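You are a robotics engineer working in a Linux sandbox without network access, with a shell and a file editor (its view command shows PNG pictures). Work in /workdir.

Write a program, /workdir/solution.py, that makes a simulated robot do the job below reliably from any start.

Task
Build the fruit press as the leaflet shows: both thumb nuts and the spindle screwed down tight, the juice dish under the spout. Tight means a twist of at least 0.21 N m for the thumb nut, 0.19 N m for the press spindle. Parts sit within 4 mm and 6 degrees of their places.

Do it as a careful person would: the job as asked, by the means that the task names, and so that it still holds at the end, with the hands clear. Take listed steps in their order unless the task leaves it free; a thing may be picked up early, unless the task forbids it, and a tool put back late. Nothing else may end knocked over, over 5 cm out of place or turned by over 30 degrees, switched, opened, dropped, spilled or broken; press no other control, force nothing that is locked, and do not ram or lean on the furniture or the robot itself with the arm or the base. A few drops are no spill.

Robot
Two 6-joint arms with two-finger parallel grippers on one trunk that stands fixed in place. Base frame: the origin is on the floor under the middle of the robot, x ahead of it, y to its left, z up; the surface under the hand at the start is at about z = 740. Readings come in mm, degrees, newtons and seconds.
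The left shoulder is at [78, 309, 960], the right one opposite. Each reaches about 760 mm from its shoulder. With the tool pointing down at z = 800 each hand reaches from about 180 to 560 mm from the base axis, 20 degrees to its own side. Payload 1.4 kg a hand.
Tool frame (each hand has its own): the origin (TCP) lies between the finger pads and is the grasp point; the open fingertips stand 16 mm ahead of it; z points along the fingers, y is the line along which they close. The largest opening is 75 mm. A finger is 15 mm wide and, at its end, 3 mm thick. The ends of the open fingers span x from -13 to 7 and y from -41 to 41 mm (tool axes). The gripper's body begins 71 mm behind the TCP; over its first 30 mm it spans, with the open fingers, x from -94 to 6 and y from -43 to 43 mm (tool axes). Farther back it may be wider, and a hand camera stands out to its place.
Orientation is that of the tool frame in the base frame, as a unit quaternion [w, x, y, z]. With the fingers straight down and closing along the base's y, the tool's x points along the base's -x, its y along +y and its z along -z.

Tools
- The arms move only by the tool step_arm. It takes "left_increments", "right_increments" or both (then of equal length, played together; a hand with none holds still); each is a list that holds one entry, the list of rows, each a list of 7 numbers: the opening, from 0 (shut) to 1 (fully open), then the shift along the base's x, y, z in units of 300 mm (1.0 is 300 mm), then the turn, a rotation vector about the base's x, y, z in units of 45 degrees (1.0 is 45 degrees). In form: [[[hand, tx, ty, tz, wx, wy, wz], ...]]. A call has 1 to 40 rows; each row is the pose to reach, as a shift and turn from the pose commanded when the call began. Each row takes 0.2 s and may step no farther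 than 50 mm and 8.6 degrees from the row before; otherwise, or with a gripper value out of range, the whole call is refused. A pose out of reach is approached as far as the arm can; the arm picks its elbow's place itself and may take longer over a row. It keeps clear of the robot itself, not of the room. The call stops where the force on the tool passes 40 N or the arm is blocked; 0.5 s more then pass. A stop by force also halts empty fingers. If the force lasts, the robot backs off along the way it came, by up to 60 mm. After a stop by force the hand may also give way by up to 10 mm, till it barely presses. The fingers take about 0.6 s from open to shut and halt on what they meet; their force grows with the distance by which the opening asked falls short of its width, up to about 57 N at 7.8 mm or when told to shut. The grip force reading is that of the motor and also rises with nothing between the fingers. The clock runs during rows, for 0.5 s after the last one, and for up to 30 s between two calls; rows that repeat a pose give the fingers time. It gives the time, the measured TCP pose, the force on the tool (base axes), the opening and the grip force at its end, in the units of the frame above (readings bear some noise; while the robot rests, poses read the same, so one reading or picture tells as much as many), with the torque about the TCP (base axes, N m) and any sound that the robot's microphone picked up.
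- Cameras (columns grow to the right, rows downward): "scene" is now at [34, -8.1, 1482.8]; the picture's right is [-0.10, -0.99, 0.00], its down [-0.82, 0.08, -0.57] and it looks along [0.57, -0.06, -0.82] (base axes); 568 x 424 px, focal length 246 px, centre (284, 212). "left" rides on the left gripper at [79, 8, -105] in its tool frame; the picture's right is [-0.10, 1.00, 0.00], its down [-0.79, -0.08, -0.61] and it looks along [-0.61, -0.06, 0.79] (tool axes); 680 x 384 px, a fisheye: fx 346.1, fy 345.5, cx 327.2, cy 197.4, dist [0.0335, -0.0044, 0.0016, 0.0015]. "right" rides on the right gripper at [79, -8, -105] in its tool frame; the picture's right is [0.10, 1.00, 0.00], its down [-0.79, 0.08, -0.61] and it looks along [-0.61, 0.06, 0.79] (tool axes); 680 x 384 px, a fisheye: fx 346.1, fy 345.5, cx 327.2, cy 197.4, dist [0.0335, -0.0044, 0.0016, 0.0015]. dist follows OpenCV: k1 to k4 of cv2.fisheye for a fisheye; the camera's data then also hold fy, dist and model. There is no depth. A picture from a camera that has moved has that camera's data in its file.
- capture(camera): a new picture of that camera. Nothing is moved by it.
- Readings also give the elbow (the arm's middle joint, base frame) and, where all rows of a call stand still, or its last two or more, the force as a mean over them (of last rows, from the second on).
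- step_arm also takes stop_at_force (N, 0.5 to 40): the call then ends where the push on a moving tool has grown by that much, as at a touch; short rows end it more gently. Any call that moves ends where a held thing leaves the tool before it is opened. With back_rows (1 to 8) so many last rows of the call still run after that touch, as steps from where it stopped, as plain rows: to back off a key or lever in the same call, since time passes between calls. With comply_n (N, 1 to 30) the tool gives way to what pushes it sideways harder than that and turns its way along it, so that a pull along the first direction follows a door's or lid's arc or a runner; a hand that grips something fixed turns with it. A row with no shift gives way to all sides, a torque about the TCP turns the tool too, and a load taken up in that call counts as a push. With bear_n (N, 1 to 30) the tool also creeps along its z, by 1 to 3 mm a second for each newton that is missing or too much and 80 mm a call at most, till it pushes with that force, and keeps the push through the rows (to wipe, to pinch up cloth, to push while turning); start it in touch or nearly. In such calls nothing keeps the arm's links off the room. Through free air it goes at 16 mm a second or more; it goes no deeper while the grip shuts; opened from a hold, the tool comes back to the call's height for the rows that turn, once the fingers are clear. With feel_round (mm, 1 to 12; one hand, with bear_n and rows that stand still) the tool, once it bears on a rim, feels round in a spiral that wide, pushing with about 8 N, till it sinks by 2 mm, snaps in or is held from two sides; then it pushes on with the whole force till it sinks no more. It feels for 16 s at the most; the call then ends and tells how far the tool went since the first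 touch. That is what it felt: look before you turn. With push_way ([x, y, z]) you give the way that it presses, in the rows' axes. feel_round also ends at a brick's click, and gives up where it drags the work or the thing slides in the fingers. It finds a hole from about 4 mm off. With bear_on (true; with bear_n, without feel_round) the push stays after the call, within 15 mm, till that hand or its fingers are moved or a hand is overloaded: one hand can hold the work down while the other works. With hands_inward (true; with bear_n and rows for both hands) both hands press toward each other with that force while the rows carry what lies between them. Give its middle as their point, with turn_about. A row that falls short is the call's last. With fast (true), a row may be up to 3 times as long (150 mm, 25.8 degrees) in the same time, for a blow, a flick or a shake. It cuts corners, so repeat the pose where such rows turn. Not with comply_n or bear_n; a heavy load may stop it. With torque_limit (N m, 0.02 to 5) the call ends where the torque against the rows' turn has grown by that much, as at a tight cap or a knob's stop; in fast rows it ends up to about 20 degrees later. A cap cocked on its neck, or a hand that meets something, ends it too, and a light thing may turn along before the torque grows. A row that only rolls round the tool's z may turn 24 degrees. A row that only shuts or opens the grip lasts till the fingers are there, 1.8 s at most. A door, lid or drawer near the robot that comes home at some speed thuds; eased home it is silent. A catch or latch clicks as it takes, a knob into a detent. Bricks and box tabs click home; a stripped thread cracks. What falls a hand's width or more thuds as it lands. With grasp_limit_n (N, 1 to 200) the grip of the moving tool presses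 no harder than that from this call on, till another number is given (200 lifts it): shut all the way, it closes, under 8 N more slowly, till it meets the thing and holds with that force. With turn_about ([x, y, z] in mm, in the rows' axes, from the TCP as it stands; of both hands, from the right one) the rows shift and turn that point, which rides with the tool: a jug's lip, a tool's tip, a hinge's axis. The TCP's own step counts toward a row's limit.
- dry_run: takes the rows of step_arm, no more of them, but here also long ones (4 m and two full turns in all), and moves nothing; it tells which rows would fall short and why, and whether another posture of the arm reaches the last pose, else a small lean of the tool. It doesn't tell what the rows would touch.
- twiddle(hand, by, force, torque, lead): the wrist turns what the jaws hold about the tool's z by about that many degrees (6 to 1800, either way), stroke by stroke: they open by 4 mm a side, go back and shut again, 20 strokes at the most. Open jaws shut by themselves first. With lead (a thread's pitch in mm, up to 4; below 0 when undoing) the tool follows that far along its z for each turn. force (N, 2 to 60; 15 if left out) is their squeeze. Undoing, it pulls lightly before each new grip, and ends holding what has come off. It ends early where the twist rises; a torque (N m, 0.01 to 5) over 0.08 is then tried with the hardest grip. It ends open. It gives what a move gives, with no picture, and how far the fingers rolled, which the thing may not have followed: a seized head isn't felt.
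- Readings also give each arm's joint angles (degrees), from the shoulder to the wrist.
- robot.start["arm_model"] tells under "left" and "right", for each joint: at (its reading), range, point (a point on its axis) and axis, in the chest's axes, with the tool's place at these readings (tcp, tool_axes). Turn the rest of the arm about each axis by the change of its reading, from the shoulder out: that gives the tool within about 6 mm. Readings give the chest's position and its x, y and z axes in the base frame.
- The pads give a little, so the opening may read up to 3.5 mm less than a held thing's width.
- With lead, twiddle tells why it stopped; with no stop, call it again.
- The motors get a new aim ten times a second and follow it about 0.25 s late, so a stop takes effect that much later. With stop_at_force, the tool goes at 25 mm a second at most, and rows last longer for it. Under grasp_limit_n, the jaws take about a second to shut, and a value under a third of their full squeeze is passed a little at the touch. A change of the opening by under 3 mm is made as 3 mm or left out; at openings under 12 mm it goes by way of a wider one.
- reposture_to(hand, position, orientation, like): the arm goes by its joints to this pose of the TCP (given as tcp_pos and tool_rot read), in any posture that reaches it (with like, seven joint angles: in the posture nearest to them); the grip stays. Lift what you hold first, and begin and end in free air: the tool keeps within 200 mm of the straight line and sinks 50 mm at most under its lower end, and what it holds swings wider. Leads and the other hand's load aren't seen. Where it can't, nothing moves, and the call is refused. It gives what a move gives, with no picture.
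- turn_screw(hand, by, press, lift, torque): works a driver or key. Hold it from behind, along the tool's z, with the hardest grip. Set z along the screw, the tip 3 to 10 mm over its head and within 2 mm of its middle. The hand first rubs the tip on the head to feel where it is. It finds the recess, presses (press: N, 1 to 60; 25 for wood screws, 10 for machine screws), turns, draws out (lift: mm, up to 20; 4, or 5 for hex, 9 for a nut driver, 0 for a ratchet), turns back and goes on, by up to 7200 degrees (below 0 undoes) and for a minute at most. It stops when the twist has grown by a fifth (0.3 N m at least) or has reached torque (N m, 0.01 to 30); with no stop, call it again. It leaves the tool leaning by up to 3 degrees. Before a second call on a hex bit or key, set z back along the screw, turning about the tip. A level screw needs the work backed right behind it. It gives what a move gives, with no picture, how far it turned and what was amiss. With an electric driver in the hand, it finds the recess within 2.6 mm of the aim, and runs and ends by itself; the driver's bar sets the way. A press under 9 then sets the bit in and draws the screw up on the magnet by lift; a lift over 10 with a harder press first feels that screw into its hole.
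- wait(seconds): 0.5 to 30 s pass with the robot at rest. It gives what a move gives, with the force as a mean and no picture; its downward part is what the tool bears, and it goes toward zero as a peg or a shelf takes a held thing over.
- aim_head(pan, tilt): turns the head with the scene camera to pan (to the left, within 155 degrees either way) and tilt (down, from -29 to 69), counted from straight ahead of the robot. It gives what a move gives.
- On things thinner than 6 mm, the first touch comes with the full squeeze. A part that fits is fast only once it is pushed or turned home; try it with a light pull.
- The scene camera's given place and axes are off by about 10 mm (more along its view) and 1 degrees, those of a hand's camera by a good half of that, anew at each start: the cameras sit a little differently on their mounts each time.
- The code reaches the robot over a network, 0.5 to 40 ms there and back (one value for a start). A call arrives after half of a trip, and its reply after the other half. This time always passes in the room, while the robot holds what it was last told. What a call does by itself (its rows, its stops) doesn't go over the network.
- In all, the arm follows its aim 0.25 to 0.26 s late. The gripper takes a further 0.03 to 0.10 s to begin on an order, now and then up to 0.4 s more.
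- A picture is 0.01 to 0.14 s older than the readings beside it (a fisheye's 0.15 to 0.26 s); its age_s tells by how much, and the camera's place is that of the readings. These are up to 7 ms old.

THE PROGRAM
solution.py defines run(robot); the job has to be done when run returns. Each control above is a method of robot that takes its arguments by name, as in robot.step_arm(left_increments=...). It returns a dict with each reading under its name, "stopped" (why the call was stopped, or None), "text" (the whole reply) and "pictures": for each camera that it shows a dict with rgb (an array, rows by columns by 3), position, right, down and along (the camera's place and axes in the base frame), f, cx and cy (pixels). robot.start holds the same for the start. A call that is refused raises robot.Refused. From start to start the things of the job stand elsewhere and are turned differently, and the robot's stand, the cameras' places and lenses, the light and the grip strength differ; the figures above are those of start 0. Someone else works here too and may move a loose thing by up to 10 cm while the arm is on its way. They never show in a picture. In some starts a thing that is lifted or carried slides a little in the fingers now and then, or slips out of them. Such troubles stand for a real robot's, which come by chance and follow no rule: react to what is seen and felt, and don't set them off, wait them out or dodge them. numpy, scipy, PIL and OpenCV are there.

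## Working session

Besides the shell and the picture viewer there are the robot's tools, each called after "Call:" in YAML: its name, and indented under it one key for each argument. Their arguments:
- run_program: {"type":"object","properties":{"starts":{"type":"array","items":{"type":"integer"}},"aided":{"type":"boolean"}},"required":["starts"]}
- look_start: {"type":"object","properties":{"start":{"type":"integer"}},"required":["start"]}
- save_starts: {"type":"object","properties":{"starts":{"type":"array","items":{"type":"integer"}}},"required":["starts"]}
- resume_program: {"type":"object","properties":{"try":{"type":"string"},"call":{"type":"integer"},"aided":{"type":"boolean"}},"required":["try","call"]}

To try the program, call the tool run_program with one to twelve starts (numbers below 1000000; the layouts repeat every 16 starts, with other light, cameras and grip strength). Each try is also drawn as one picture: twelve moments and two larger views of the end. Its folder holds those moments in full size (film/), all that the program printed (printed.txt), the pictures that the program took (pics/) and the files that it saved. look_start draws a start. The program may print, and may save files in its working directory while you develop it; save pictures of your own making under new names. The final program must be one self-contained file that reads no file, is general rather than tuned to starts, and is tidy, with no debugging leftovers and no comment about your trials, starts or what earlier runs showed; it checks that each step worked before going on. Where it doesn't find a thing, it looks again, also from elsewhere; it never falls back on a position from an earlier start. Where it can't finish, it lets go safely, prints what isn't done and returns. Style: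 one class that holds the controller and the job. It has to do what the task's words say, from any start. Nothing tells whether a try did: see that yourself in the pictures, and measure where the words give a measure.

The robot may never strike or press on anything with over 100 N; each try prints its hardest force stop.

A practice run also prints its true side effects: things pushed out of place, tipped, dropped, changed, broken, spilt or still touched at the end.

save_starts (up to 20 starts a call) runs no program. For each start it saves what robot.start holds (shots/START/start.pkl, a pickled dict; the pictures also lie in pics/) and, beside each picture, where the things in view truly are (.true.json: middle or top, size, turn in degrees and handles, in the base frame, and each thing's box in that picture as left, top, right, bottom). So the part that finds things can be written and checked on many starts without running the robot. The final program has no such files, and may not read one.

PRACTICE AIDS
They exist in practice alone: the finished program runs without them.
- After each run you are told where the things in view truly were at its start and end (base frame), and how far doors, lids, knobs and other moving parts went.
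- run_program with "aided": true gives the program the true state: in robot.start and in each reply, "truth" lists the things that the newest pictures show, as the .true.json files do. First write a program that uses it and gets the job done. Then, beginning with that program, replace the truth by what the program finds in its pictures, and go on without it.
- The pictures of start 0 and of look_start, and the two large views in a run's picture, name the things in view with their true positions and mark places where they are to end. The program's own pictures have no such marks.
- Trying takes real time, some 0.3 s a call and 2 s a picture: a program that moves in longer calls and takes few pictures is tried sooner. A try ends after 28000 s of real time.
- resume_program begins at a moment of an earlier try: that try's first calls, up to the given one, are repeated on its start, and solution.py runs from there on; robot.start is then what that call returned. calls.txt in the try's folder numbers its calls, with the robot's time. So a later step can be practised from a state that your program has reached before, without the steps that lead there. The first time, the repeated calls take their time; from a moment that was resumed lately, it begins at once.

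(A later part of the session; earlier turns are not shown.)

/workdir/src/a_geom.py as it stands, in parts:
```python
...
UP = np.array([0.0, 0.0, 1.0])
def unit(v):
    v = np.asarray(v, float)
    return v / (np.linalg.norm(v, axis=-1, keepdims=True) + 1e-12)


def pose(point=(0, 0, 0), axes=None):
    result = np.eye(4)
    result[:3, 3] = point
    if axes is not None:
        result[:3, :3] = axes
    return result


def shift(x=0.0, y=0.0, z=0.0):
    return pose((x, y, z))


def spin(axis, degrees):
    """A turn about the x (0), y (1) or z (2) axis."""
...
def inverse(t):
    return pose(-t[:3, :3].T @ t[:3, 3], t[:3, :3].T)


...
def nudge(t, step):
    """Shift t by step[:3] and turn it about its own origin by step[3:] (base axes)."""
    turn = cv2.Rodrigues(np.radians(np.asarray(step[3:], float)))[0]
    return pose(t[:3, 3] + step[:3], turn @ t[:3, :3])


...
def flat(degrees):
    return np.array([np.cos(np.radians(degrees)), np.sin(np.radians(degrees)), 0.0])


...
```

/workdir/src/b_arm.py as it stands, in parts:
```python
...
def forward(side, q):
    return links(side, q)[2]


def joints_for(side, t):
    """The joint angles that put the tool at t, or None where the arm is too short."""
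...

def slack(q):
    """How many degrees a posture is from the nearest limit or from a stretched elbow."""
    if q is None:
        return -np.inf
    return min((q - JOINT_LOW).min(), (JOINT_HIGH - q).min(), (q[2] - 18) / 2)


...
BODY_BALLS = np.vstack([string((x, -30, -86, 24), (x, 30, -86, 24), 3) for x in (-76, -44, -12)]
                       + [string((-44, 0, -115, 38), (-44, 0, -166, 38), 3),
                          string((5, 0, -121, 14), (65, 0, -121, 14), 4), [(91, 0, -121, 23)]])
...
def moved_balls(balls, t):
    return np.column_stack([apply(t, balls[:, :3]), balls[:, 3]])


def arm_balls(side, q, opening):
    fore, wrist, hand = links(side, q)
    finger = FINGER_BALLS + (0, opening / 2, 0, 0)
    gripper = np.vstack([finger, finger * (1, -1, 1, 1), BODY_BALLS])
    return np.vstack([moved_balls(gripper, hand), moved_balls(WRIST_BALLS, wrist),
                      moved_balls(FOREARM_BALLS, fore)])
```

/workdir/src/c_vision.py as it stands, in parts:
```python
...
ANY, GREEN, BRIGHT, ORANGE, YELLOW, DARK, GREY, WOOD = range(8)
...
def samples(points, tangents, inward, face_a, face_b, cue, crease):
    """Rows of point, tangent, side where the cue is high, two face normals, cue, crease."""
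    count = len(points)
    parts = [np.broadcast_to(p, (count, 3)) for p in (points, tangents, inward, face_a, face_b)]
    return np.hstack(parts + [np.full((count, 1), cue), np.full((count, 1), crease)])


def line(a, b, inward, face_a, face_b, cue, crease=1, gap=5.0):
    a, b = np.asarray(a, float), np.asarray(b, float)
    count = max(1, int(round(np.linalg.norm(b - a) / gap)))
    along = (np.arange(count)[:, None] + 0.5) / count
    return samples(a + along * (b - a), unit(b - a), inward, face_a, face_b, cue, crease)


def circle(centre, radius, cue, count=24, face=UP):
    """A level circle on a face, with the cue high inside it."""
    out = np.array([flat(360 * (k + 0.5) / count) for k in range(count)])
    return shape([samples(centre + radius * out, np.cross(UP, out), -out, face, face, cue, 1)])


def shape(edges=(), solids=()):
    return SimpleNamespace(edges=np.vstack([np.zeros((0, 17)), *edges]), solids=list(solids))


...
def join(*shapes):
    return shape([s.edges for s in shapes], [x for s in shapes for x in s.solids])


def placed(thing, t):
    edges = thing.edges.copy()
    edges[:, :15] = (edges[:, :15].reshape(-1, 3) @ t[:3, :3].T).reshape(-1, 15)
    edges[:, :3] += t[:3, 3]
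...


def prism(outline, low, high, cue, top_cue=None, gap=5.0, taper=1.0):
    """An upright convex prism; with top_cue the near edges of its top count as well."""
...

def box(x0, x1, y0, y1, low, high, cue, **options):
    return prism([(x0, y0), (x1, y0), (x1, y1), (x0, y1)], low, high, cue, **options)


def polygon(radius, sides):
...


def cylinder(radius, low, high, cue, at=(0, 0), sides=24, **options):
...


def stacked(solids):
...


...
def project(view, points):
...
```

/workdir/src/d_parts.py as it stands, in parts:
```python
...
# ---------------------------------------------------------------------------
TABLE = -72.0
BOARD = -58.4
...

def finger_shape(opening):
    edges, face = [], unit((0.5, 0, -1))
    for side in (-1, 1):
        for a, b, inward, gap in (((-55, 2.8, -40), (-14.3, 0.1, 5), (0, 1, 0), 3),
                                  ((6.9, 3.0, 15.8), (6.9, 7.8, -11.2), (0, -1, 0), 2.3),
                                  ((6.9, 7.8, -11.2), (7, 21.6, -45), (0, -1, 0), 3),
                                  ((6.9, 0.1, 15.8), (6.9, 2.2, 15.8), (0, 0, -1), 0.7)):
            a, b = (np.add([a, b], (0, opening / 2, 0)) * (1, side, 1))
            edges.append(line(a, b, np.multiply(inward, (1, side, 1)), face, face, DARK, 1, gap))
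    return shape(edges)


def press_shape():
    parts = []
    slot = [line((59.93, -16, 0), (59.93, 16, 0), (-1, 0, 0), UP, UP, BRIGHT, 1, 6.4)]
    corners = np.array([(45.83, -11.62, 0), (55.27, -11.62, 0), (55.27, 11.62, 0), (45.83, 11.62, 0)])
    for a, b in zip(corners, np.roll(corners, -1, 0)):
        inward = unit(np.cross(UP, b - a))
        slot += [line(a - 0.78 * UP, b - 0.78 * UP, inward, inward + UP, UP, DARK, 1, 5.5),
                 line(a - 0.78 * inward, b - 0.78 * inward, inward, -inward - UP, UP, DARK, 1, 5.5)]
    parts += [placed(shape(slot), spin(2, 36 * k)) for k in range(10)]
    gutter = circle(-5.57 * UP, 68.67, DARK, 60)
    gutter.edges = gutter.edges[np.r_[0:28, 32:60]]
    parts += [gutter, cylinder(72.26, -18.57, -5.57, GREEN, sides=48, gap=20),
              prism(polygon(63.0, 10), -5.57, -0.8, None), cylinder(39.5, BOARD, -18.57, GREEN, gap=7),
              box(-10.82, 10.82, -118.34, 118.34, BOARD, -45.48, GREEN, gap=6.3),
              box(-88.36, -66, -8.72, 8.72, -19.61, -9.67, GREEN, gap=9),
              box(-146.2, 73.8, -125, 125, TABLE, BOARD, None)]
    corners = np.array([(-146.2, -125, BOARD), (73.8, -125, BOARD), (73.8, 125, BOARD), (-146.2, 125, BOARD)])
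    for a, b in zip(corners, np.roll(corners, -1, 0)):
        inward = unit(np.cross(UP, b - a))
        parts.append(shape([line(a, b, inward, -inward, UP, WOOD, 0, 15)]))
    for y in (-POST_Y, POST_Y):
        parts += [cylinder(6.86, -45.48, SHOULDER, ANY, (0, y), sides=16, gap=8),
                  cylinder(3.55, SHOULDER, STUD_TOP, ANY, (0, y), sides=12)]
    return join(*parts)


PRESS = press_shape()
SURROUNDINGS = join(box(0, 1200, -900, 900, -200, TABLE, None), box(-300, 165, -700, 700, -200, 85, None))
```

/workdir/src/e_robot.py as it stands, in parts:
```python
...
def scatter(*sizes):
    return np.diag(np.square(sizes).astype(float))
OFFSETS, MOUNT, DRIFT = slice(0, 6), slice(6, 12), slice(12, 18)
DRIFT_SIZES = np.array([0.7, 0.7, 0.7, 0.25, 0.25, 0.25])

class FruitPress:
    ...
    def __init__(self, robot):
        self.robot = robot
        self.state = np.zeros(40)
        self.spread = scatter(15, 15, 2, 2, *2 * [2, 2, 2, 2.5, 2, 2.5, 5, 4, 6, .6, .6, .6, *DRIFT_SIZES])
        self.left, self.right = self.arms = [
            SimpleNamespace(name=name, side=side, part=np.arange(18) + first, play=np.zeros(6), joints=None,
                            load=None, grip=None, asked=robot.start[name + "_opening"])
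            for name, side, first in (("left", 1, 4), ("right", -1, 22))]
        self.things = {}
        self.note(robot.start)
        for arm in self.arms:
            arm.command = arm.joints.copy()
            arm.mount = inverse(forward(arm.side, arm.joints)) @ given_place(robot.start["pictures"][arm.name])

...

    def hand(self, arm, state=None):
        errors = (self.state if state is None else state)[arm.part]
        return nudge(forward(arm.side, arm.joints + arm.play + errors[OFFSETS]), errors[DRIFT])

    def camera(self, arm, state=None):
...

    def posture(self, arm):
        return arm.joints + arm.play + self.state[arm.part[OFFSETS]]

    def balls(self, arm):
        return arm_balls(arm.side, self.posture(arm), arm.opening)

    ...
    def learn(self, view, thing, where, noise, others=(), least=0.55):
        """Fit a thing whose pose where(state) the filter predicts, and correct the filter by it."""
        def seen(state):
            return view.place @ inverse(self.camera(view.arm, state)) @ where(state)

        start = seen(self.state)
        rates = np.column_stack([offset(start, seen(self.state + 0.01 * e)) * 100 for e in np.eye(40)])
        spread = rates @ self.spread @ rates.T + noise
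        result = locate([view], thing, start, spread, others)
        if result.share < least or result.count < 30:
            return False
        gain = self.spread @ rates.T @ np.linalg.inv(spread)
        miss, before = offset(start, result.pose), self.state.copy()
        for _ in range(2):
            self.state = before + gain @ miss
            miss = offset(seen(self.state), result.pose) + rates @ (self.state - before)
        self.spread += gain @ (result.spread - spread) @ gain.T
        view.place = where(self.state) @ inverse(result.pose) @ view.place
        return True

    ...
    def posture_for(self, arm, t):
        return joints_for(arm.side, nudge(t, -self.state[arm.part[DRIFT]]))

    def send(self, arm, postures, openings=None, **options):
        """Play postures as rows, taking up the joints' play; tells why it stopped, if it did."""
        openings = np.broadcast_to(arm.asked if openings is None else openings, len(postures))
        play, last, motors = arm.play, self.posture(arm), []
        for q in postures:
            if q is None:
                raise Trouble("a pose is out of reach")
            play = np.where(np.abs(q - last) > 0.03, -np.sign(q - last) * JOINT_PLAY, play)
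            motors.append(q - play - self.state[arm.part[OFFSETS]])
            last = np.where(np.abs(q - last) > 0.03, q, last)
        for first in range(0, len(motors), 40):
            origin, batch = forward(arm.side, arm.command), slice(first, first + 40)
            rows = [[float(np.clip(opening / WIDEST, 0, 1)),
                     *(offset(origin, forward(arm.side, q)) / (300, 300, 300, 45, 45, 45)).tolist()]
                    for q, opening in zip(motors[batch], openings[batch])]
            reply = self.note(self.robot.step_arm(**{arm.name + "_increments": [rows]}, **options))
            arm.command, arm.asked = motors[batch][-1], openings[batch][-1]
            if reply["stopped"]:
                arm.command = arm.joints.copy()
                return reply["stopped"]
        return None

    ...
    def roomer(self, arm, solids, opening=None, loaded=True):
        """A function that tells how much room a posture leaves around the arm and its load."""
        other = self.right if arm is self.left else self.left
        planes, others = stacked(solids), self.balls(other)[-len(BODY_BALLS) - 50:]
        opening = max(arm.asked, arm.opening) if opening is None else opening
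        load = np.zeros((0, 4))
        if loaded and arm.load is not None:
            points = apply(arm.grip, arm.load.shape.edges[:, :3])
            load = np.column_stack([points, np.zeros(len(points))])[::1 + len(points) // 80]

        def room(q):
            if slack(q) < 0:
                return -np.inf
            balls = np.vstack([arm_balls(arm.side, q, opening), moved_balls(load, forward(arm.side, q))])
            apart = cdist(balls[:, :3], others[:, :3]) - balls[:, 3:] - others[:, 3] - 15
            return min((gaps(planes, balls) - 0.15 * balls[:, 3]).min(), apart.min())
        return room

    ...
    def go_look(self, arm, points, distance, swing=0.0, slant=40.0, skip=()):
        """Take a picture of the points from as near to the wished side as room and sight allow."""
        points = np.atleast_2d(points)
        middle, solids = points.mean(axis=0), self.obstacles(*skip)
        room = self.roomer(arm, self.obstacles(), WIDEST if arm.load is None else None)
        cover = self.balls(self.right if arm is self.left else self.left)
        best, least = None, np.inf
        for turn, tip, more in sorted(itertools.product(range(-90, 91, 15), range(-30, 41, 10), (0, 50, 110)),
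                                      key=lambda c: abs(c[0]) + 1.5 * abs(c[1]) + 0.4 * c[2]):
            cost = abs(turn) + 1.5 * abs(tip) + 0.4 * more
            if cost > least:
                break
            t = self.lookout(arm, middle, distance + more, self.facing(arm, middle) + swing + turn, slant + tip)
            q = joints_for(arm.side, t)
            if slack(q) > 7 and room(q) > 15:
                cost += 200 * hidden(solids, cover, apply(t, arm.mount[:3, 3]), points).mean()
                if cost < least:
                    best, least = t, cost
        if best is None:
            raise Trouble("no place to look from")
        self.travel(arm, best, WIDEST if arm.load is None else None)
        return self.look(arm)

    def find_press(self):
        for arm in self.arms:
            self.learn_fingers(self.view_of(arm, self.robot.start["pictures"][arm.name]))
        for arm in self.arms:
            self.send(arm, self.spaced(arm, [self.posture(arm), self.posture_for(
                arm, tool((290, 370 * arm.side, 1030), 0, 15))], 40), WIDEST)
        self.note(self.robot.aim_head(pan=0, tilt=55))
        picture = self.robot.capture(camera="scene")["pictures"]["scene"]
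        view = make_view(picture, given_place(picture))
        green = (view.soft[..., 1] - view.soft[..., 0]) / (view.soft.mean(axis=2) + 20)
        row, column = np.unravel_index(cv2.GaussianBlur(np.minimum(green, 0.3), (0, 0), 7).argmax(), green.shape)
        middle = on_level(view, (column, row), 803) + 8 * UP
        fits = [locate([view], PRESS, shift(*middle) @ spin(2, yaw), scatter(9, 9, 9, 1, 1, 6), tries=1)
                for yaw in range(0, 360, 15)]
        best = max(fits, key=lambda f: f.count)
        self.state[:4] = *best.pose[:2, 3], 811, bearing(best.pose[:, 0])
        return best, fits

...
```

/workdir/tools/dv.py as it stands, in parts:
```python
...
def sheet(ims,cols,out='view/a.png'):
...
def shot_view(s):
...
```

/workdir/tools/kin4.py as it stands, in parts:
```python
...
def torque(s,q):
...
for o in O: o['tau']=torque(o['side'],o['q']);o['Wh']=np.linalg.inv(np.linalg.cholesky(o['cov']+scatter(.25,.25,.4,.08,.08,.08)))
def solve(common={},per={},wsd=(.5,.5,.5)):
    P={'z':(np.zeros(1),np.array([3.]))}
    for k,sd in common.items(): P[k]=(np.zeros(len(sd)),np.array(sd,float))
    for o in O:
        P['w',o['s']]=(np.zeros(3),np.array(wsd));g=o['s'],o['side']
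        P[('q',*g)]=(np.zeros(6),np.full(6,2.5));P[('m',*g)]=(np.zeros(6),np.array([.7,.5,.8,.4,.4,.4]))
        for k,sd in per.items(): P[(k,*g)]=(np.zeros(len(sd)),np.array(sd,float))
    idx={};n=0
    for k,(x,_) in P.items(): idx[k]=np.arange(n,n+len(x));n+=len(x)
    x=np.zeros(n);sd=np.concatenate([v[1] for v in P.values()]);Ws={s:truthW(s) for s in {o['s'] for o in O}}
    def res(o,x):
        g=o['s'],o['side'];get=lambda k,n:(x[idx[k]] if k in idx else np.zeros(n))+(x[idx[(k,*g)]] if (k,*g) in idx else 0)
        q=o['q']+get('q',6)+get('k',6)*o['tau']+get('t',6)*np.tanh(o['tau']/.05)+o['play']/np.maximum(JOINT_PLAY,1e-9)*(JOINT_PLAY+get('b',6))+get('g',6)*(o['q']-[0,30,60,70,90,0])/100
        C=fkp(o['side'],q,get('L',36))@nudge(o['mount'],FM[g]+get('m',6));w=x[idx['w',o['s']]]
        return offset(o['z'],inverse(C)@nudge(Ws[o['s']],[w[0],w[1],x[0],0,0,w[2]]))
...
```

View /workdir/view/a.png

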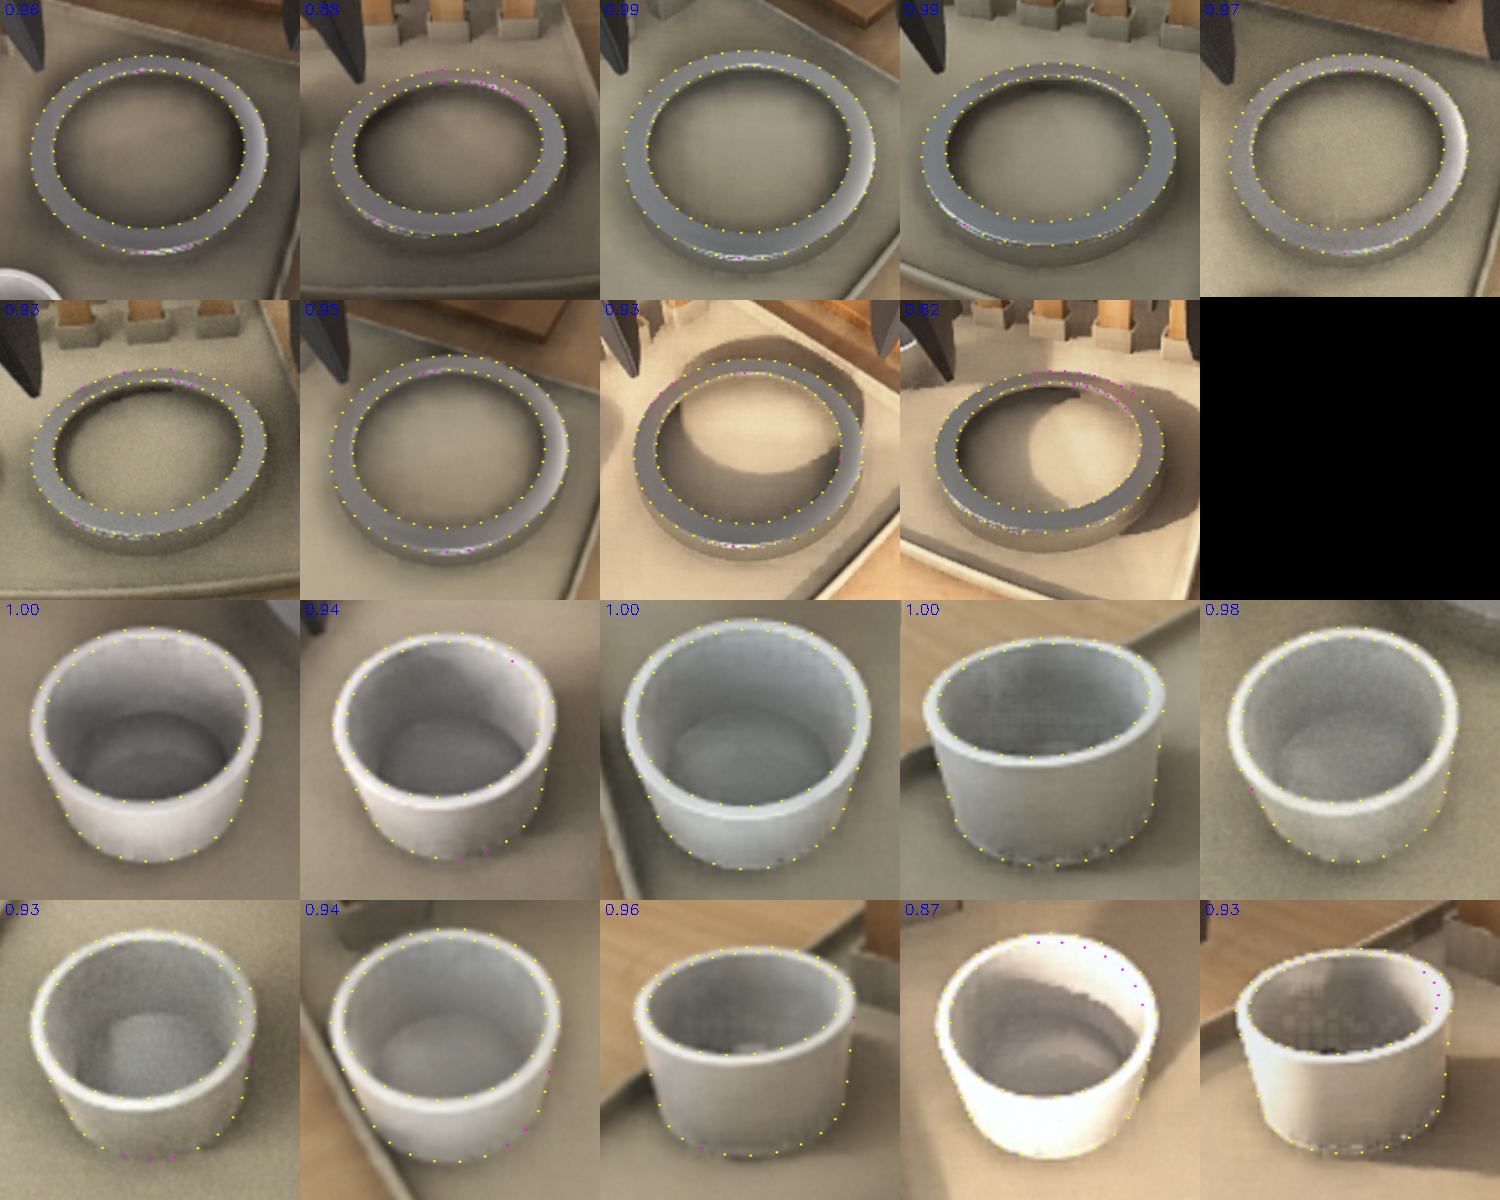

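```bash
cd /workdir && for n in "pressing plate:80" "cross beam:165" "thumb nut:36" "beech stave:55"; do echo $n; timeout 300 python tools/parts_fit.py "${n%:*}" ${n#*:} | tail -3; cp view/a.png "/tmp/p_${n#*:}.png"; done; python -c "
import cv2,numpy as np
a=[cv2.imread('/tmp/p_%d.png'%k)[:300] for k in (80,165,36,55)];w=max(i.shape[1] for i in a);cv2.imwrite('view/a.png',np.vstack([cv2.copyMakeBorder(i,0,0,0,w-i.shape[1],0) for i in a]))"
```

```text
pressing plate:80
0 share 0.485 min 0.44 rms 0.541
4 share 0.691 min 0.53 rms 0.467
r=44.77(0.26) t=1.06(0.85) rs=14.74(0.28) hs=79.97(0.52) rc=14.37(0.13) h=82.33(0.46)
cross beam:165
0 share 0.679 min 0.62 rms 0.637
4 share 0.976 min 0.89 rms 0.381
w=10.06(0.10) l=104.86(0.28) h=14.79(0.23) rc=17.86(0.14) hc=6.30(0.09) re=13.94(0.11) he=4.25(0.07)
thumb nut:36
0 share 0.682 min 0.64 rms 0.371
4 share 0.960 min 0.88 rms 0.375
r=14.90(0.10) h=12.23(0.36) hole=4.06(0.08)
beech stave:55
0 share 0.630 min 0.39 rms 0.434
4 share 0.689 min 0.36 rms 0.428
t=4.09(0.04) w=11.08(0.04)
```

View /workdir/view/a.png

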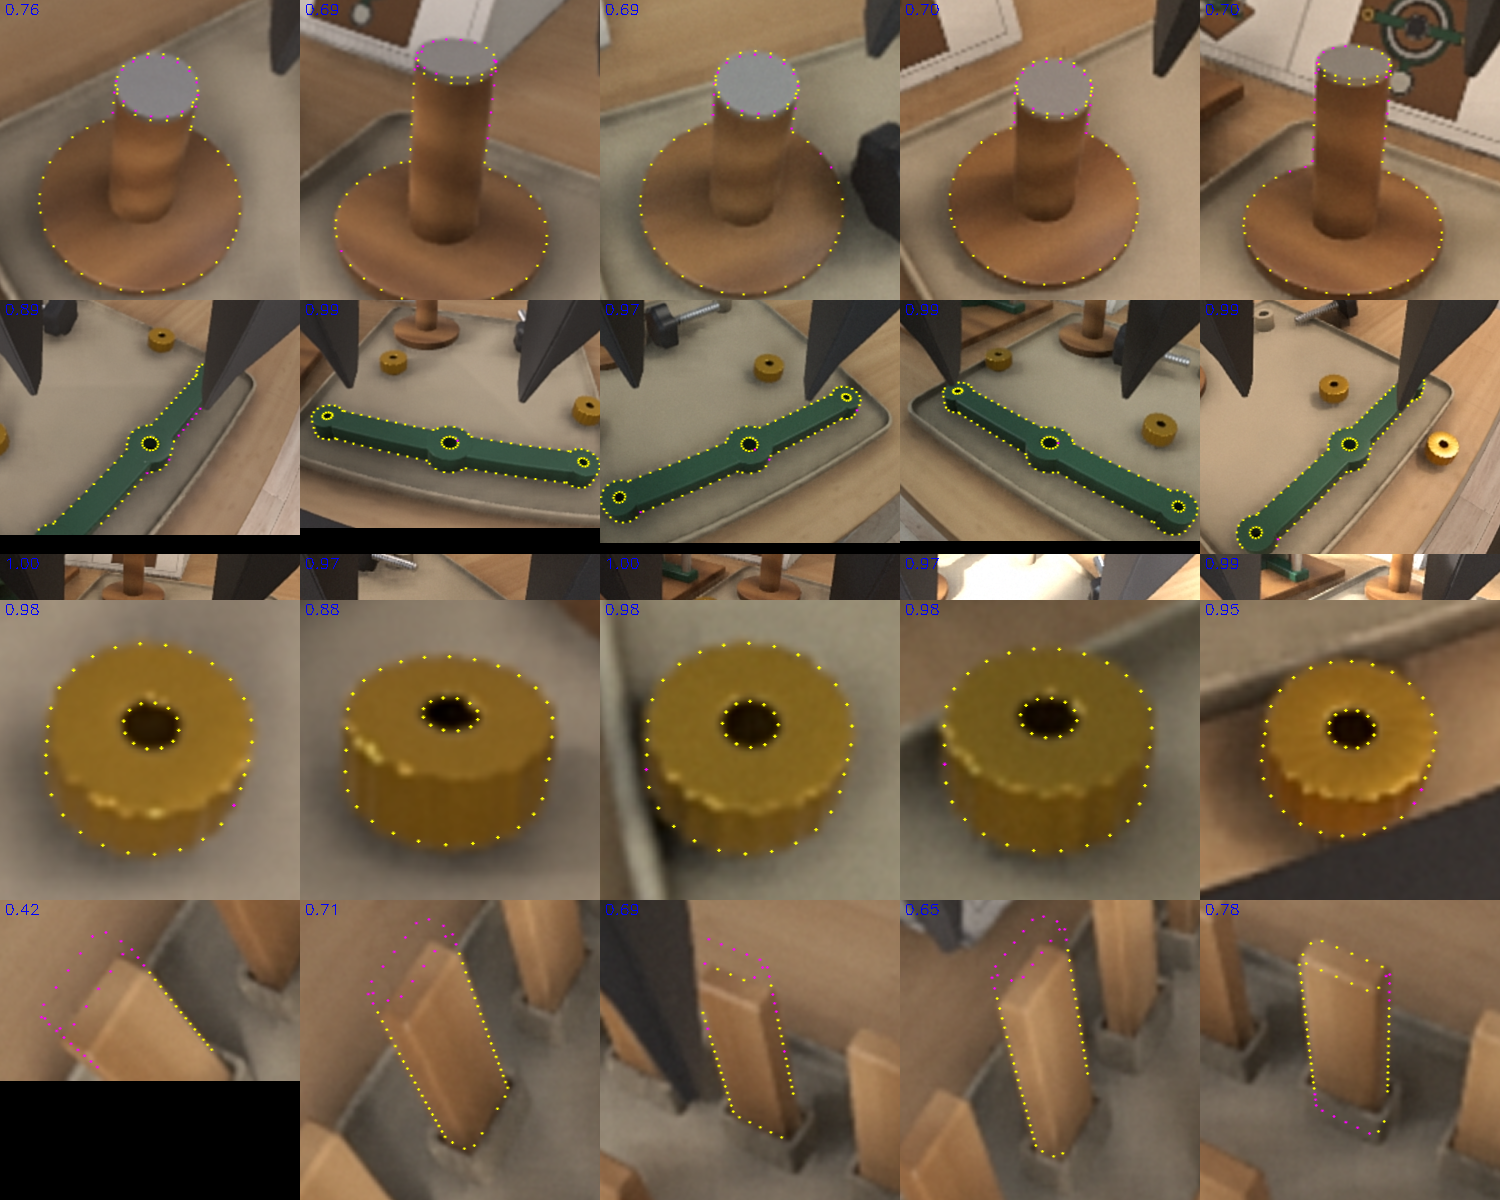

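```bash
cd /workdir && cat tools/pm.py | head -40; cp src/d_parts.py /tmp/d_old.py
```

```text
exec(open('/workdir/tools/dv.py').read())
G0=dict(ap=59,zt=812,ri=46.5,ro=56,sw=12,ch=1.2,Ro=72,Ri=68.5,zr=808,zu=796,rp=42,bl=118,bw=10,zb=766,z0=753,bx=-38,sx=-98,spw=9,zs0=798,zs1=806,py=106,pr=7,zsh=904,sr=4,bhx=110,bhy=125)
def press_shape(g):
    g=SimpleNamespace(**g);parts=[]
    for k in range(10):
        r0,r1,w,z,c=g.ri,g.ro,g.sw,g.zt,g.ch;E=[]
        for a,b,n,cnt in (((r0,-w),(r0,w),(1,0),4),((r1,-w),(r1,w),(-1,0),4),((r0,w),(r1,w),(0,-1),2),((r0,-w),(r1,-w),(0,1),2)):
            n=np.array([*n,0.]);a=np.array([*a,z]);b=np.array([*b,z]);gap=np.linalg.norm(b-a)/cnt
            E+=[line(a-c*UP,b-c*UP,n,n+UP,UP,DARK,1,gap),line(a-c*n,b-c*n,n,-n-UP,UP,DARK,1,gap)]
        E.append(line((g.ap,-16,z),(g.ap,16,z),(-1,0,0),UP,UP,BRIGHT,1,6.4))
        parts.append(placed(shape(E),spin(2,36*k)))
    rim=circle(g.zr*UP,g.Ri,DARK,60);rim.edges=rim.edges[np.r_[0:28,32:60]]
    gut=cylinder(g.Ro,g.zu,g.zr,GREEN,sides=60,gap=20)
    parts+=[rim,gut,prism(polygon(g.ap/np.cos(np.pi/10),10),g.zr,g.zt-g.ch-.01,None),cylinder(g.rp,g.z0,g.zu,GREEN,sides=40,gap=(g.zu-g.z0)/6),
      box(-g.bw,g.bw,-g.bl,g.bl,g.z0,g.zb,GREEN,gap=6.3),box(g.sx,-66,-g.spw,g.spw,g.zs0,g.zs1,GREEN,gap=9.1),
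      box(g.bx-g.bhx,g.bx+g.bhx,-g.bhy,g.bhy,740,g.z0,None)]
    c=[(g.bx-g.bhx,-g.bhy),(g.bx+g.bhx,-g.bhy),(g.bx+g.bhx,g.bhy),(g.bx-g.bhx,g.bhy)]
    for k in range(4):
        a,b=np.array([*c[k-1],g.z0]),np.array([*c[k],g.z0]);n=unit(np.cross(b-a,UP))
        parts.append(shape([line(a,b,-n,n,UP,WOOD,0,np.linalg.norm(b-a)/16)]))
    for s in(-1,1):
        parts+=[cylinder(g.pr,g.zb,g.zsh,ANY,(0,s*g.py),sides=16,gap=(g.zsh-g.zb)/18),cylinder(g.sr,g.zsh,933,ANY,(0,s*g.py),sides=12,gap=(933-g.zsh)/6)]
    return join(*parts)
def grip0(w):
    S=[]
    for s in(-1,1):
        S.append(solid([(x,s*(w/2+y),z) for x,z,t in ((8,18,5),(-15,18,5),(-96,-60,22),(-96,-72,22),(9,-72,25),(9,-45,22)) for y in(-2,t)]))
    S.append(box(-96,12,-50,50,-110,-58,None).solids[0])
    return shape([],S)
def green_blob(v):
    s=cv2.GaussianBlur(v.rgb,(0,0),1.5);m=((s[...,1]-s[...,0])/(s.mean(2)+20)>.12).astype(np.uint8)
    m=cv2.morphologyEx(m,cv2.MORPH_CLOSE,np.ones((7,7),np.uint8));d=cv2.distanceTransform(m,cv2.DIST_L2,3)
    n,l=cv2.connectedComponents((d>d.max()*.3).astype(np.uint8));y,x=np.nonzero(l==l.flat[d.argmax()]);return np.array([x.mean(),y.mean()])
def cam_spread(v,origin,mm,deg):
    L=lever(origin-v.place[:3,3]);return L@np.diag([mm**2]*3+[deg**2]*3)@L.T
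```

```bash
cd /workdir && cat > /tmp/k5.py <<'E'
exec(open('/workdir/tools/kin4.py').read())
Z=[o['z'].copy() for o in O]
B=[5,2.5,2,.35,.35,.001]+[1e-4]*30
for s in (1,.9887,.98):
    for o,z in zip(O,Z): o['z']=pose(z[:3,3]*s,z[:3,:3])
    print('scale',s);solve()
E
timeout 550 python /tmp/k5.py
```

```text
scale 1
[] [] chi 1.43 rms [0.6  0.74 0.8  0.24 0.18 0.14] z -0.89 w rms [3.29 2.46 0.81]
   per q mean [-0.56  0.57  0.21  0.51 -0.47 -0.75] sd [0.76 0.65 0.73 1.85 1.18 2.1 ]
scale 0.9887
[] [] chi 1.38 rms [0.6  0.68 0.73 0.24 0.19 0.15] z 0.89 w rms [3.16 2.46 0.8 ]
   per q mean [-0.53  0.69 -0.02  0.71 -0.46 -0.69] sd [0.76 0.67 0.75 1.82 1.18 2.1 ]
scale 0.98
[] [] chi 1.46 rms [0.67 0.68 0.79 0.25 0.2  0.16] z 2.21 w rms [3.07 2.43 0.79]
   per q mean [-0.51  0.79 -0.19  0.85 -0.46 -0.64] sd [0.77 0.7  0.77 1.8  1.18 2.1 ]
```

```bash
cd /workdir && cat > /tmp/k5.py <<'E'
exec(open('/workdir/tools/kin4.py').read())
Z=[o['z'].copy() for o in O]
for o,z in zip(O,Z): o['z']=pose(z[:3,3]*.9887,z[:3,:3])
import itertools
_f=fkp
def fkp(side,q,L):
    return _f(side,q,np.r_[L,np.zeros(36-len(L))])
src=open('/workdir/tools/kin4.py').read();src=src[src.index('def solve'):].replace("get('L',36)","get('L',6)")
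exec(src)
solve(per={'L':[5,4,3,.5,.5,.001]})
solve(common={'k':[1]*6},per={'L':[5,4,3,.5,.5,.001]})
solve(common={'k':[1]*6,'b':[.1]*6,'g':[1]*6},per={'L':[5,4,3,.5,.5,.001]})
solve(common={'b':[.1]*6},per={'L':[5,4,3,.5,.5,.001],'k':[.1,.1,.2,.5,.5,.5]})
E
timeout 550 python /tmp/k5.py
```

```text
[] ['L'] chi 0.92 rms [0.46 0.4  0.49 0.14 0.14 0.1 ] z 2.34 w rms [0.1  0.04 0.4 ]
   per q mean [-0.33  0.21  0.15  1.08 -0.64 -0.5 ] sd [0.44 0.37 0.53 2.05 1.18 2.26]
   per L mean [ 5.16 -0.88 -0.15  0.07 -0.25  0.  ] sd [6.95 2.2  1.77 0.47 0.2  0.  ]
['k'] ['L'] chi 0.86 rms [0.44 0.37 0.42 0.13 0.12 0.09] z 3.09 w rms [0.1  0.04 0.4 ]
   k [[ 0.    0.04 -0.    0.3   0.66 -0.11]] +- [1.   0.01 0.04 0.05 0.08 0.88]
   per q mean [-0.33 -0.26  0.26  1.14 -0.62 -0.52] sd [0.44 0.31 0.51 2.08 1.18 2.24]
   per L mean [ 5.67 -0.89 -0.19  0.05 -0.43  0.  ] sd [6.95 2.26 1.65 0.34 0.18 0.  ]
['k', 'b', 'g'] ['L'] chi 0.85 rms [0.43 0.36 0.42 0.13 0.13 0.09] z 2.33 w rms [0.11 0.04 0.38]
   k [[ 0.   -0.02  0.05  0.26  1.17 -0.29]] +- [1.   0.03 0.05 0.08 0.3  0.92]
   b [[-0.01  0.    0.    0.   -0.02 -0.04]] +- [0.   0.1  0.1  0.1  0.01 0.01]
   g [[-0.41  0.42 -0.08 -0.09  0.48 -0.07]] +- [0.11 0.39 0.12 0.19 0.35 0.03]
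   per q mean [-0.18  0.5  -0.26  1.09 -0.62 -0.5 ] sd [0.43 0.31 0.49 2.08 1.18 2.23]
   per L mean [ 4.86 -0.82 -0.15  0.05 -0.35  0.  ] sd [6.98 2.18 1.69 0.38 0.18 0.  ]
['b'] ['L', 'k'] chi 0.84 rms [0.43 0.35 0.43 0.13 0.13 0.09] z 2.60 w rms [0.1  0.04 0.4 ]
   b [[-0.    0.    0.    0.   -0.02 -0.03]] +- [0.   0.1  0.1  0.1  0.01 0.01]
   per q mean [-0.34  0.04 -0.03  1.11 -0.65 -0.52] sd [0.42 0.73 0.59 1.99 1.17 2.24]
   per L mean [ 5.11 -0.88 -0.16  0.04 -0.33  0.  ] sd [6.4  2.11 1.52 0.43 0.19 0.  ]
   per k mean [0.   0.02 0.01 0.24 0.31 0.  ] sd [0.   0.02 0.08 0.15 0.32 0.03]
```

```bash
cd /workdir && cat > /tmp/k5.py <<'E'
exec(open('/workdir/tools/kin4.py').read())
Z=[o['z'].copy() for o in O]
for o,z in zip(O,Z): o['z']=pose(z[:3,3]*.9887,z[:3,:3])
_f=fkp
def fkp(side,q,L):
    return _f(side,q,np.r_[L,np.zeros(36-len(L))])
src=open('/workdir/tools/kin4.py').read();src=src[src.index('def solve'):].replace("get('L',36)","get('L',6)")
src=src.replace("P['w',o['s']]=","P['T',o['s']]=(np.zeros(6),np.array([8,4,3,.6,.6,.6]));P['w',o['s']]=").replace("C=fkp(","C=nudge(shift(z=960),x[idx['T',o['s']]])@shift(z=-960)@fkp(")
src+="    print(np.array([x[v] for k,v in idx.items() if k[0]=='T']))\n"
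exec(src)
solve()
solve(common={'k':[1]*6})
solve(common={'k':[1]*6},per={'L':[2,2,2,.3,.3,.001]})
E
timeout 550 python /tmp/k5.py
```

```text
[] [] chi 0.97 rms [0.48 0.42 0.48 0.16 0.15 0.1 ] z 3.35 w rms [0.02 0.03 0.46]
   per q mean [-0.32  0.89  0.13  1.   -0.62 -0.48] sd [1.02 0.39 0.46 2.02 1.18 2.16]
[[-2.2  -3.93 -1.61  0.13 -0.8  -1.69]
 [ 7.31  1.73 -2.22 -0.11 -0.59 -0.43]
 [11.2   0.31 -2.93  0.02 -0.87  0.09]
 [-3.05 -1.52 -0.1  -0.19 -0.68 -0.04]
 [11.11  0.09  0.92  0.2  -0.61  0.65]
 [ 4.06 -3.44  1.06  0.12 -0.84  0.59]
 [ 0.73 -1.92  1.67  0.2  -0.8   0.11]
 [ 9.98  0.6  -0.13 -0.12 -0.67  0.74]]
['k'] [] chi 0.89 rms [0.46 0.37 0.42 0.14 0.13 0.09] z 3.69 w rms [0.02 0.03 0.45]
   k [[ 0.    0.04 -0.    0.34  0.86 -0.22]] +- [1.   0.   0.03 0.05 0.07 0.88]
   per q mean [-0.27  0.3   0.23  1.08 -0.64 -0.42] sd [1.02 0.38 0.46 2.04 1.18 2.14]
[[-1.19 -3.81 -0.14  0.15 -0.93 -1.68]
 [ 8.64  1.61 -1.19 -0.15 -0.66 -0.44]
 [12.21  0.23 -1.73  0.   -0.91  0.09]
 [-2.   -1.65  0.86 -0.18 -0.83 -0.06]
 [11.7   0.16 -0.38  0.21 -0.76  0.63]
 [ 4.63 -3.66 -0.56  0.05 -1.01  0.52]
 [ 1.11 -1.8   0.77  0.21 -1.    0.09]
 [10.81  0.57 -1.3  -0.11 -0.81  0.75]]
['k'] ['L'] chi 0.86 rms [0.44 0.37 0.42 0.13 0.12 0.09] z 3.60 w rms [0.02 0.02 0.42]
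   k [[ 0.    0.04 -0.01  0.32  0.77 -0.16]] +- [1.   0.01 0.04 0.05 0.08 0.88]
   per q mean [-0.26  0.02  0.28  1.13 -0.65 -0.42] sd [0.89 0.36 0.5  2.09 1.18 2.23]
   per L mean [ 0.19 -0.13 -0.1   0.05 -0.08  0.  ] sd [0.79 1.23 0.89 0.18 0.09 0.  ]
[[ 0.05 -3.06  0.15  0.03 -0.59 -1.43]
 [ 8.72  1.34 -1.42 -0.28 -0.56 -0.45]
 [11.91  0.13 -1.69 -0.04 -0.6   0.06]
 [-1.91 -1.76  0.7  -0.1  -0.5  -0.06]
 [11.27 -0.04 -0.43  0.19 -0.62  0.56]
 [ 4.13 -3.17 -0.6   0.08 -0.77  0.49]
 [ 1.3  -1.62  0.67  0.17 -0.8   0.07]
 [12.22  0.17 -0.98 -0.12 -0.7   0.69]]
```

```bash
cd /workdir; python - <<'E'
import cv2,numpy as np
ims=[]
for s in range(16):
    im=cv2.imread(f'shots/{s}/pics/000_scene.png')[85:315,70:490].copy();cv2.putText(im,str(s),(3,16),0,.6,(0,0,255),2);ims.append(im)
cv2.imwrite('view/a.png',np.vstack([np.hstack(ims[i:i+4]) for i in range(0,16,4)]))
E
```

```text
(no output)
```

View /workdir/view/a.png

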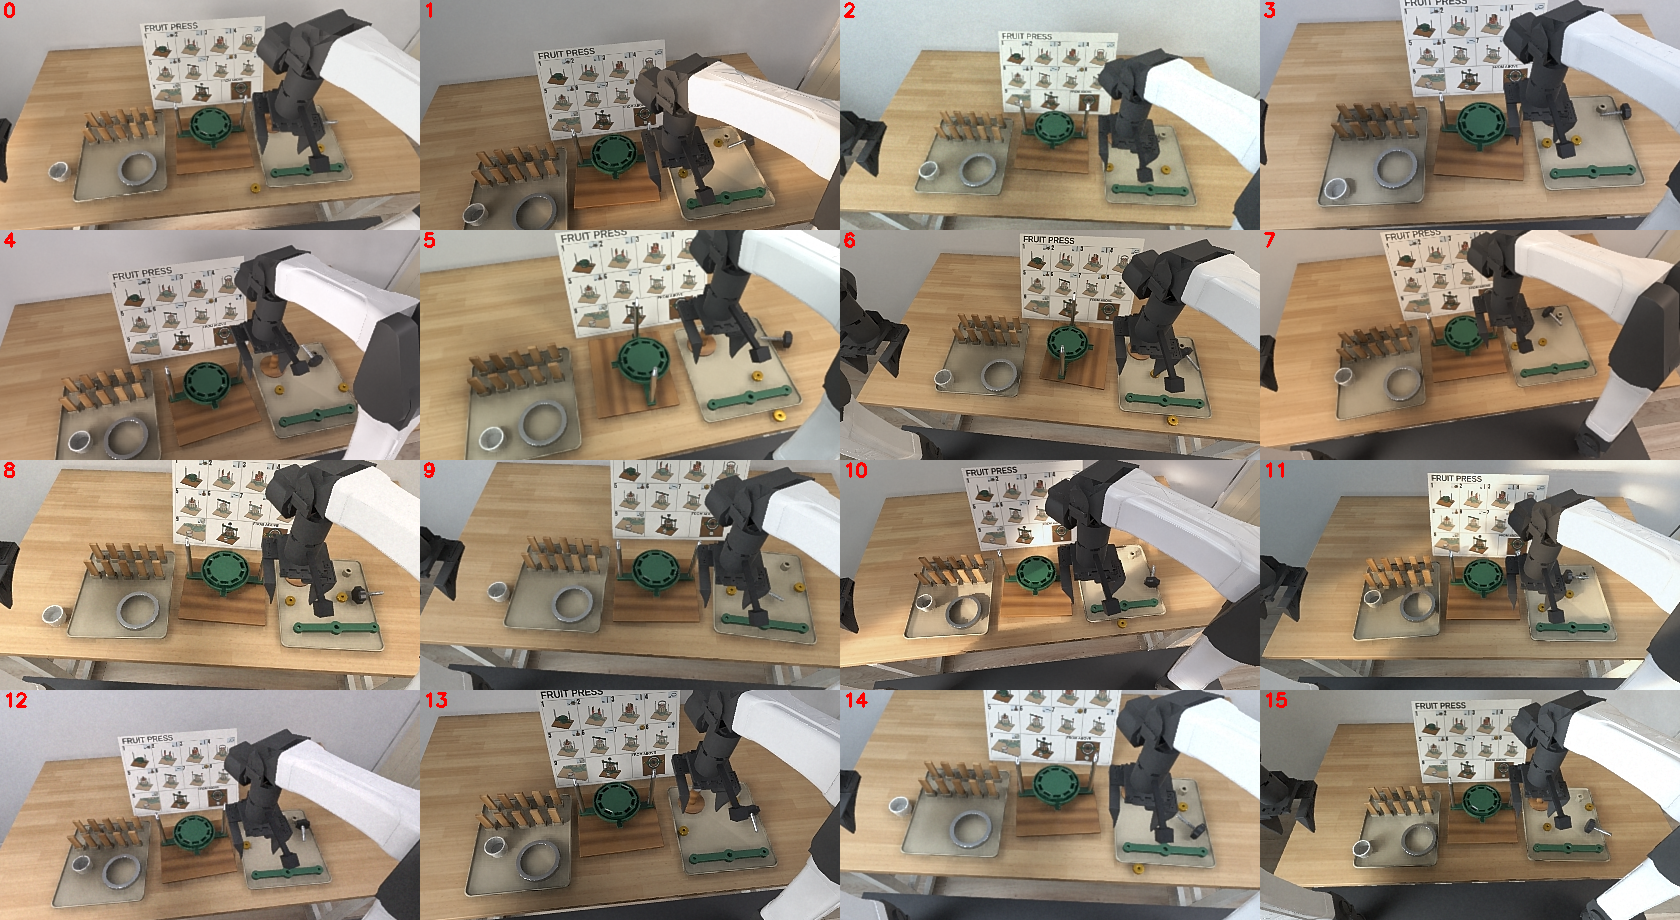

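```bash
cd /workdir && python - <<'E'
import re
p='src/d_parts.py';s=open(p).read()
a=s.index('TABLE = -72.0');b=s.index('def finger_shape')
s=s[:a]+'''BLOCK_HEIGHT = 813.0
TABLE, BOARD = -73.0, -57.8
POST_Y, SHOULDER, STUD_TOP = 105.0, 91.8, 119.7
SLOT_RADIUS = 50.0


'''+s[b:]
a=s.index('def press_shape');b=s.index('PRESS = press_shape()')
s=s[:a]+'''def press_shape():
    slot = [line((59.25, -16, 0), (59.25, 16, 0), (-1, 0, 0), UP, UP, BRIGHT, 1, 6.4)]
    for a, b, inward in outline_of(rectangle(45.31, 54.65, -11.49, 11.49), 0):
        slot += [line(a - 0.77 * UP, b - 0.77 * UP, inward, inward + UP, UP, DARK, 1, 5.5),
                 line(a - 0.77 * inward, b - 0.77 * inward, inward, -inward - UP, UP, DARK, 1, 5.5)]
    gutter = circle(-5.5 * UP, 67.9, DARK, 60)
    gutter.edges = gutter.edges[np.r_[0:28, 32:60]]
    board = rectangle(-144.55, 72.97, -123.6, 123.6)
    parts = [placed(shape(slot), spin(2, 36 * k)) for k in range(10)]
    parts += [gutter, cylinder(71.44, -18.36, -5.5, GREEN, sides=48, gap=20),
              prism(polygon(62.3, 10), -5.5, -0.8, None), cylinder(39.05, BOARD, -18.36, GREEN, gap=7),
              box(-10.7, 10.7, -117, 117, BOARD, -45, GREEN, gap=6.3),
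              box(-87.36, -65, -8.6, 8.6, -19.4, -9.56, GREEN, gap=9), prism(board, TABLE, BOARD, None),
              shape([line(a, b, inward, -inward, UP, WOOD, 0, 15) for a, b, inward in outline_of(board, BOARD)])]
    for y in (-POST_Y, POST_Y):
        parts += [cylinder(6.8, -45, SHOULDER, ANY, (0, y), sides=16, gap=8),
                  cylinder(3.5, SHOULDER, STUD_TOP, ANY, (0, y), sides=12)]
    return join(*parts)


'''+s[b:]
open(p,'w').write(s)
p='src/c_vision.py';s=open(p).read()
s=s.replace('''def box(x0, x1, y0, y1, low, high, cue, **options):
    return prism([(x0, y0), (x1, y0), (x1, y1), (x0, y1)], low, high, cue, **options)
''','''def rectangle(x0, x1, y0, y1):
    return np.array([(x0, y0), (x1, y0), (x1, y1), (x0, y1)], float)


def outline_of(corners, height):
    """The two ends of each side of a level polygon, and the way inward from it."""
    corners = np.column_stack([corners, np.full(len(corners), float(height))])
    return [(a, b, unit(np.cross(UP, b - a))) for a, b in zip(corners, np.roll(corners, -1, 0))]


def box(x0, x1, y0, y1, low, high, cue, **options):
    return prism(rectangle(x0, x1, y0, y1), low, high, cue, **options)
''')
s=s.replace('''def circle(centre, radius, cue, count=24, face=UP):
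    """A level circle on a face, with the cue high inside it."""
    out = np.array([flat(360 * (k + 0.5) / count) for k in range(count)])
    return shape([samples(centre + radius * out, np.cross(UP, out), -out, face, face, cue, 1)])''','''def circle(centre, radius, cue, count=24, face=UP, inside=True):
    """A level circle on a face, with the cue high inside or outside it."""
    out = np.array([flat(360 * (k + 0.5) / count) for k in range(count)])
    return shape([samples(centre + radius * out, np.cross(UP, out), -out if inside else out, face, face, cue, 1)])''')
open(p,'w').write(s)
p='src/b_arm.py';s=open(p).read()
s=s.replace('''def slack(q):''','''def sag(q):
    """How far the hand's weight bends the wrist joints away from their readings."""
    pitch, yaw = np.radians([q[1] + q[2] + q[3] - 90, q[4] - 90])
    return np.array([0, 0, 0, 0.6 * np.cos(pitch), -0.58 * np.sin(pitch) * np.sin(yaw), 0])


def slack(q):''')
open(p,'w').write(s)
p='src/e_robot.py';s=open(p).read()
s=s.replace('''        self.state = np.zeros(40)
        self.spread = scatter(15, 15, 2, 2, *2 * [2, 2, 2, 2.5, 2, 2.5, 5, 4, 6, .6, .6, .6, *DRIFT_SIZES])''','''        self.state = np.array([0, 0, BLOCK_HEIGHT, 0, 0, -0.8] + [0] * 36)
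        self.spread = scatter(15, 15, 3, 2, .25, .3, *2 * [1.2, .8, .8, 2.5, 1.8, 2.5, 5, 4, 6, .6, .6, .6, *DRIFT_SIZES])''')
s=s.replace('(("left", 1, 4), ("right", -1, 22))','(("left", 1, 6), ("right", -1, 24))')
s=s.replace('DRIFT_SIZES = np.array([0.7, 0.7, 0.7, 0.25, 0.25, 0.25])','DRIFT_SIZES = np.array([0.5, 0.5, 0.5, 0.15, 0.15, 0.15])')
s=s.replace('''    def hand(self, arm, state=None):
        errors = (self.state if state is None else state)[arm.part]
        return nudge(forward(arm.side, arm.joints + arm.play + errors[OFFSETS]), errors[DRIFT])
''','''    def trunk(self, state=None):
        roll, pitch = (self.state if state is None else state)[4:6]
        return shift(z=960) @ spin(0, roll) @ spin(1, pitch) @ shift(z=-960)

    def posture(self, arm, state=None):
        errors = (self.state if state is None else state)[arm.part]
        return arm.joints + arm.play + sag(arm.joints) + errors[OFFSETS]

    def hand(self, arm, state=None):
        errors = (self.state if state is None else state)[arm.part]
        return nudge(self.trunk(state) @ forward(arm.side, self.posture(arm, state)), errors[DRIFT])
''')
s=s.replace('''    def posture(self, arm):
        return arm.joints + arm.play + self.state[arm.part[OFFSETS]]

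''','')
s=s.replace("return arm_balls(arm.side, self.posture(arm), arm.opening)","return moved_balls(arm_balls(arm.side, self.posture(arm), arm.opening), self.trunk())")
s=s.replace("for e in np.eye(40)])","for e in np.eye(42)])")
s=s.replace("return joints_for(arm.side, nudge(t, -self.state[arm.part[DRIFT]]))","return joints_for(arm.side, inverse(self.trunk()) @ nudge(t, -self.state[arm.part[DRIFT]]))")
s=s.replace("motors.append(q - play - self.state[arm.part[OFFSETS]])","motors.append(q - play - sag(q) - self.state[arm.part[OFFSETS]])")
s=s.replace('''        planes, others = stacked(solids), self.balls(other)[-len(BODY_BALLS) - 50:]''','''        planes, others, trunk = stacked(solids), self.balls(other)[-len(BODY_BALLS) - 50:], self.trunk()''')
s=s.replace('''moved_balls(load, forward(arm.side, q))])
''','''moved_balls(load, forward(arm.side, q))])
            balls = moved_balls(balls, trunk)
''')
s=s.replace("q = joints_for(arm.side, t)\n            if slack","q = self.posture_for(arm, t)\n            if slack")
s=s.replace("*best.pose[:2, 3], 811,","*best.pose[:2, 3], BLOCK_HEIGHT,")
open(p,'w').write(s)
E
cat > /tmp/t.py <<'E'
exec(open('/workdir/tools/kin4.py').read().split("for o in O: o['tau']")[0])
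for q in ([0,30,60,70,130,0],[10,30,60,40,50,20]):
    for s in(1,-1): print(torque(s,np.array(q,float))*[0,0,0,.33,.85,0],sag(np.array(q,float)))
# rectified tray views
ims=[]
for r in ('runs/008_start4','runs/009_start7'):
  S=[s for s in pickle.load(open(r+'/shots.pkl','rb')) if s['tag']=='survey']
  for s in (S[0],S[3]):
    v=shot_view(s);y0=500 if s['arm']=='left' else -100
    X,Y=np.meshgrid(700-np.arange(480.),y0-np.arange(440.),indexing='ij');P=np.dstack([X,Y,X*0+752])
    im=cv2.remap(v.rgb[:,:,::-1].astype(np.uint8),project(v,P).astype(np.float32),None,cv2.INTER_CUBIC).copy()
    for k in range(0,480,50): im[k,::4]=(255,0,0)
    for k in range(0,440,50): im[::4,k]=(255,0,0)
    ims.append(im)
sheet(ims,4)
E
python /tmp/t.py
```

```text
[ 0.    0.    0.    0.17 -0.35  0.  ] [ 0.    0.    0.    0.21 -0.35  0.  ]
[ 0.    0.    0.    0.17 -0.35  0.  ] [ 0.    0.    0.    0.21 -0.35  0.  ]
[ 0.    0.    0.    0.4   0.25 -0.  ] [0.   0.   0.   0.46 0.24 0.  ]
[ 0.    0.    0.    0.4   0.25 -0.  ] [0.   0.   0.   0.46 0.24 0.  ]
```

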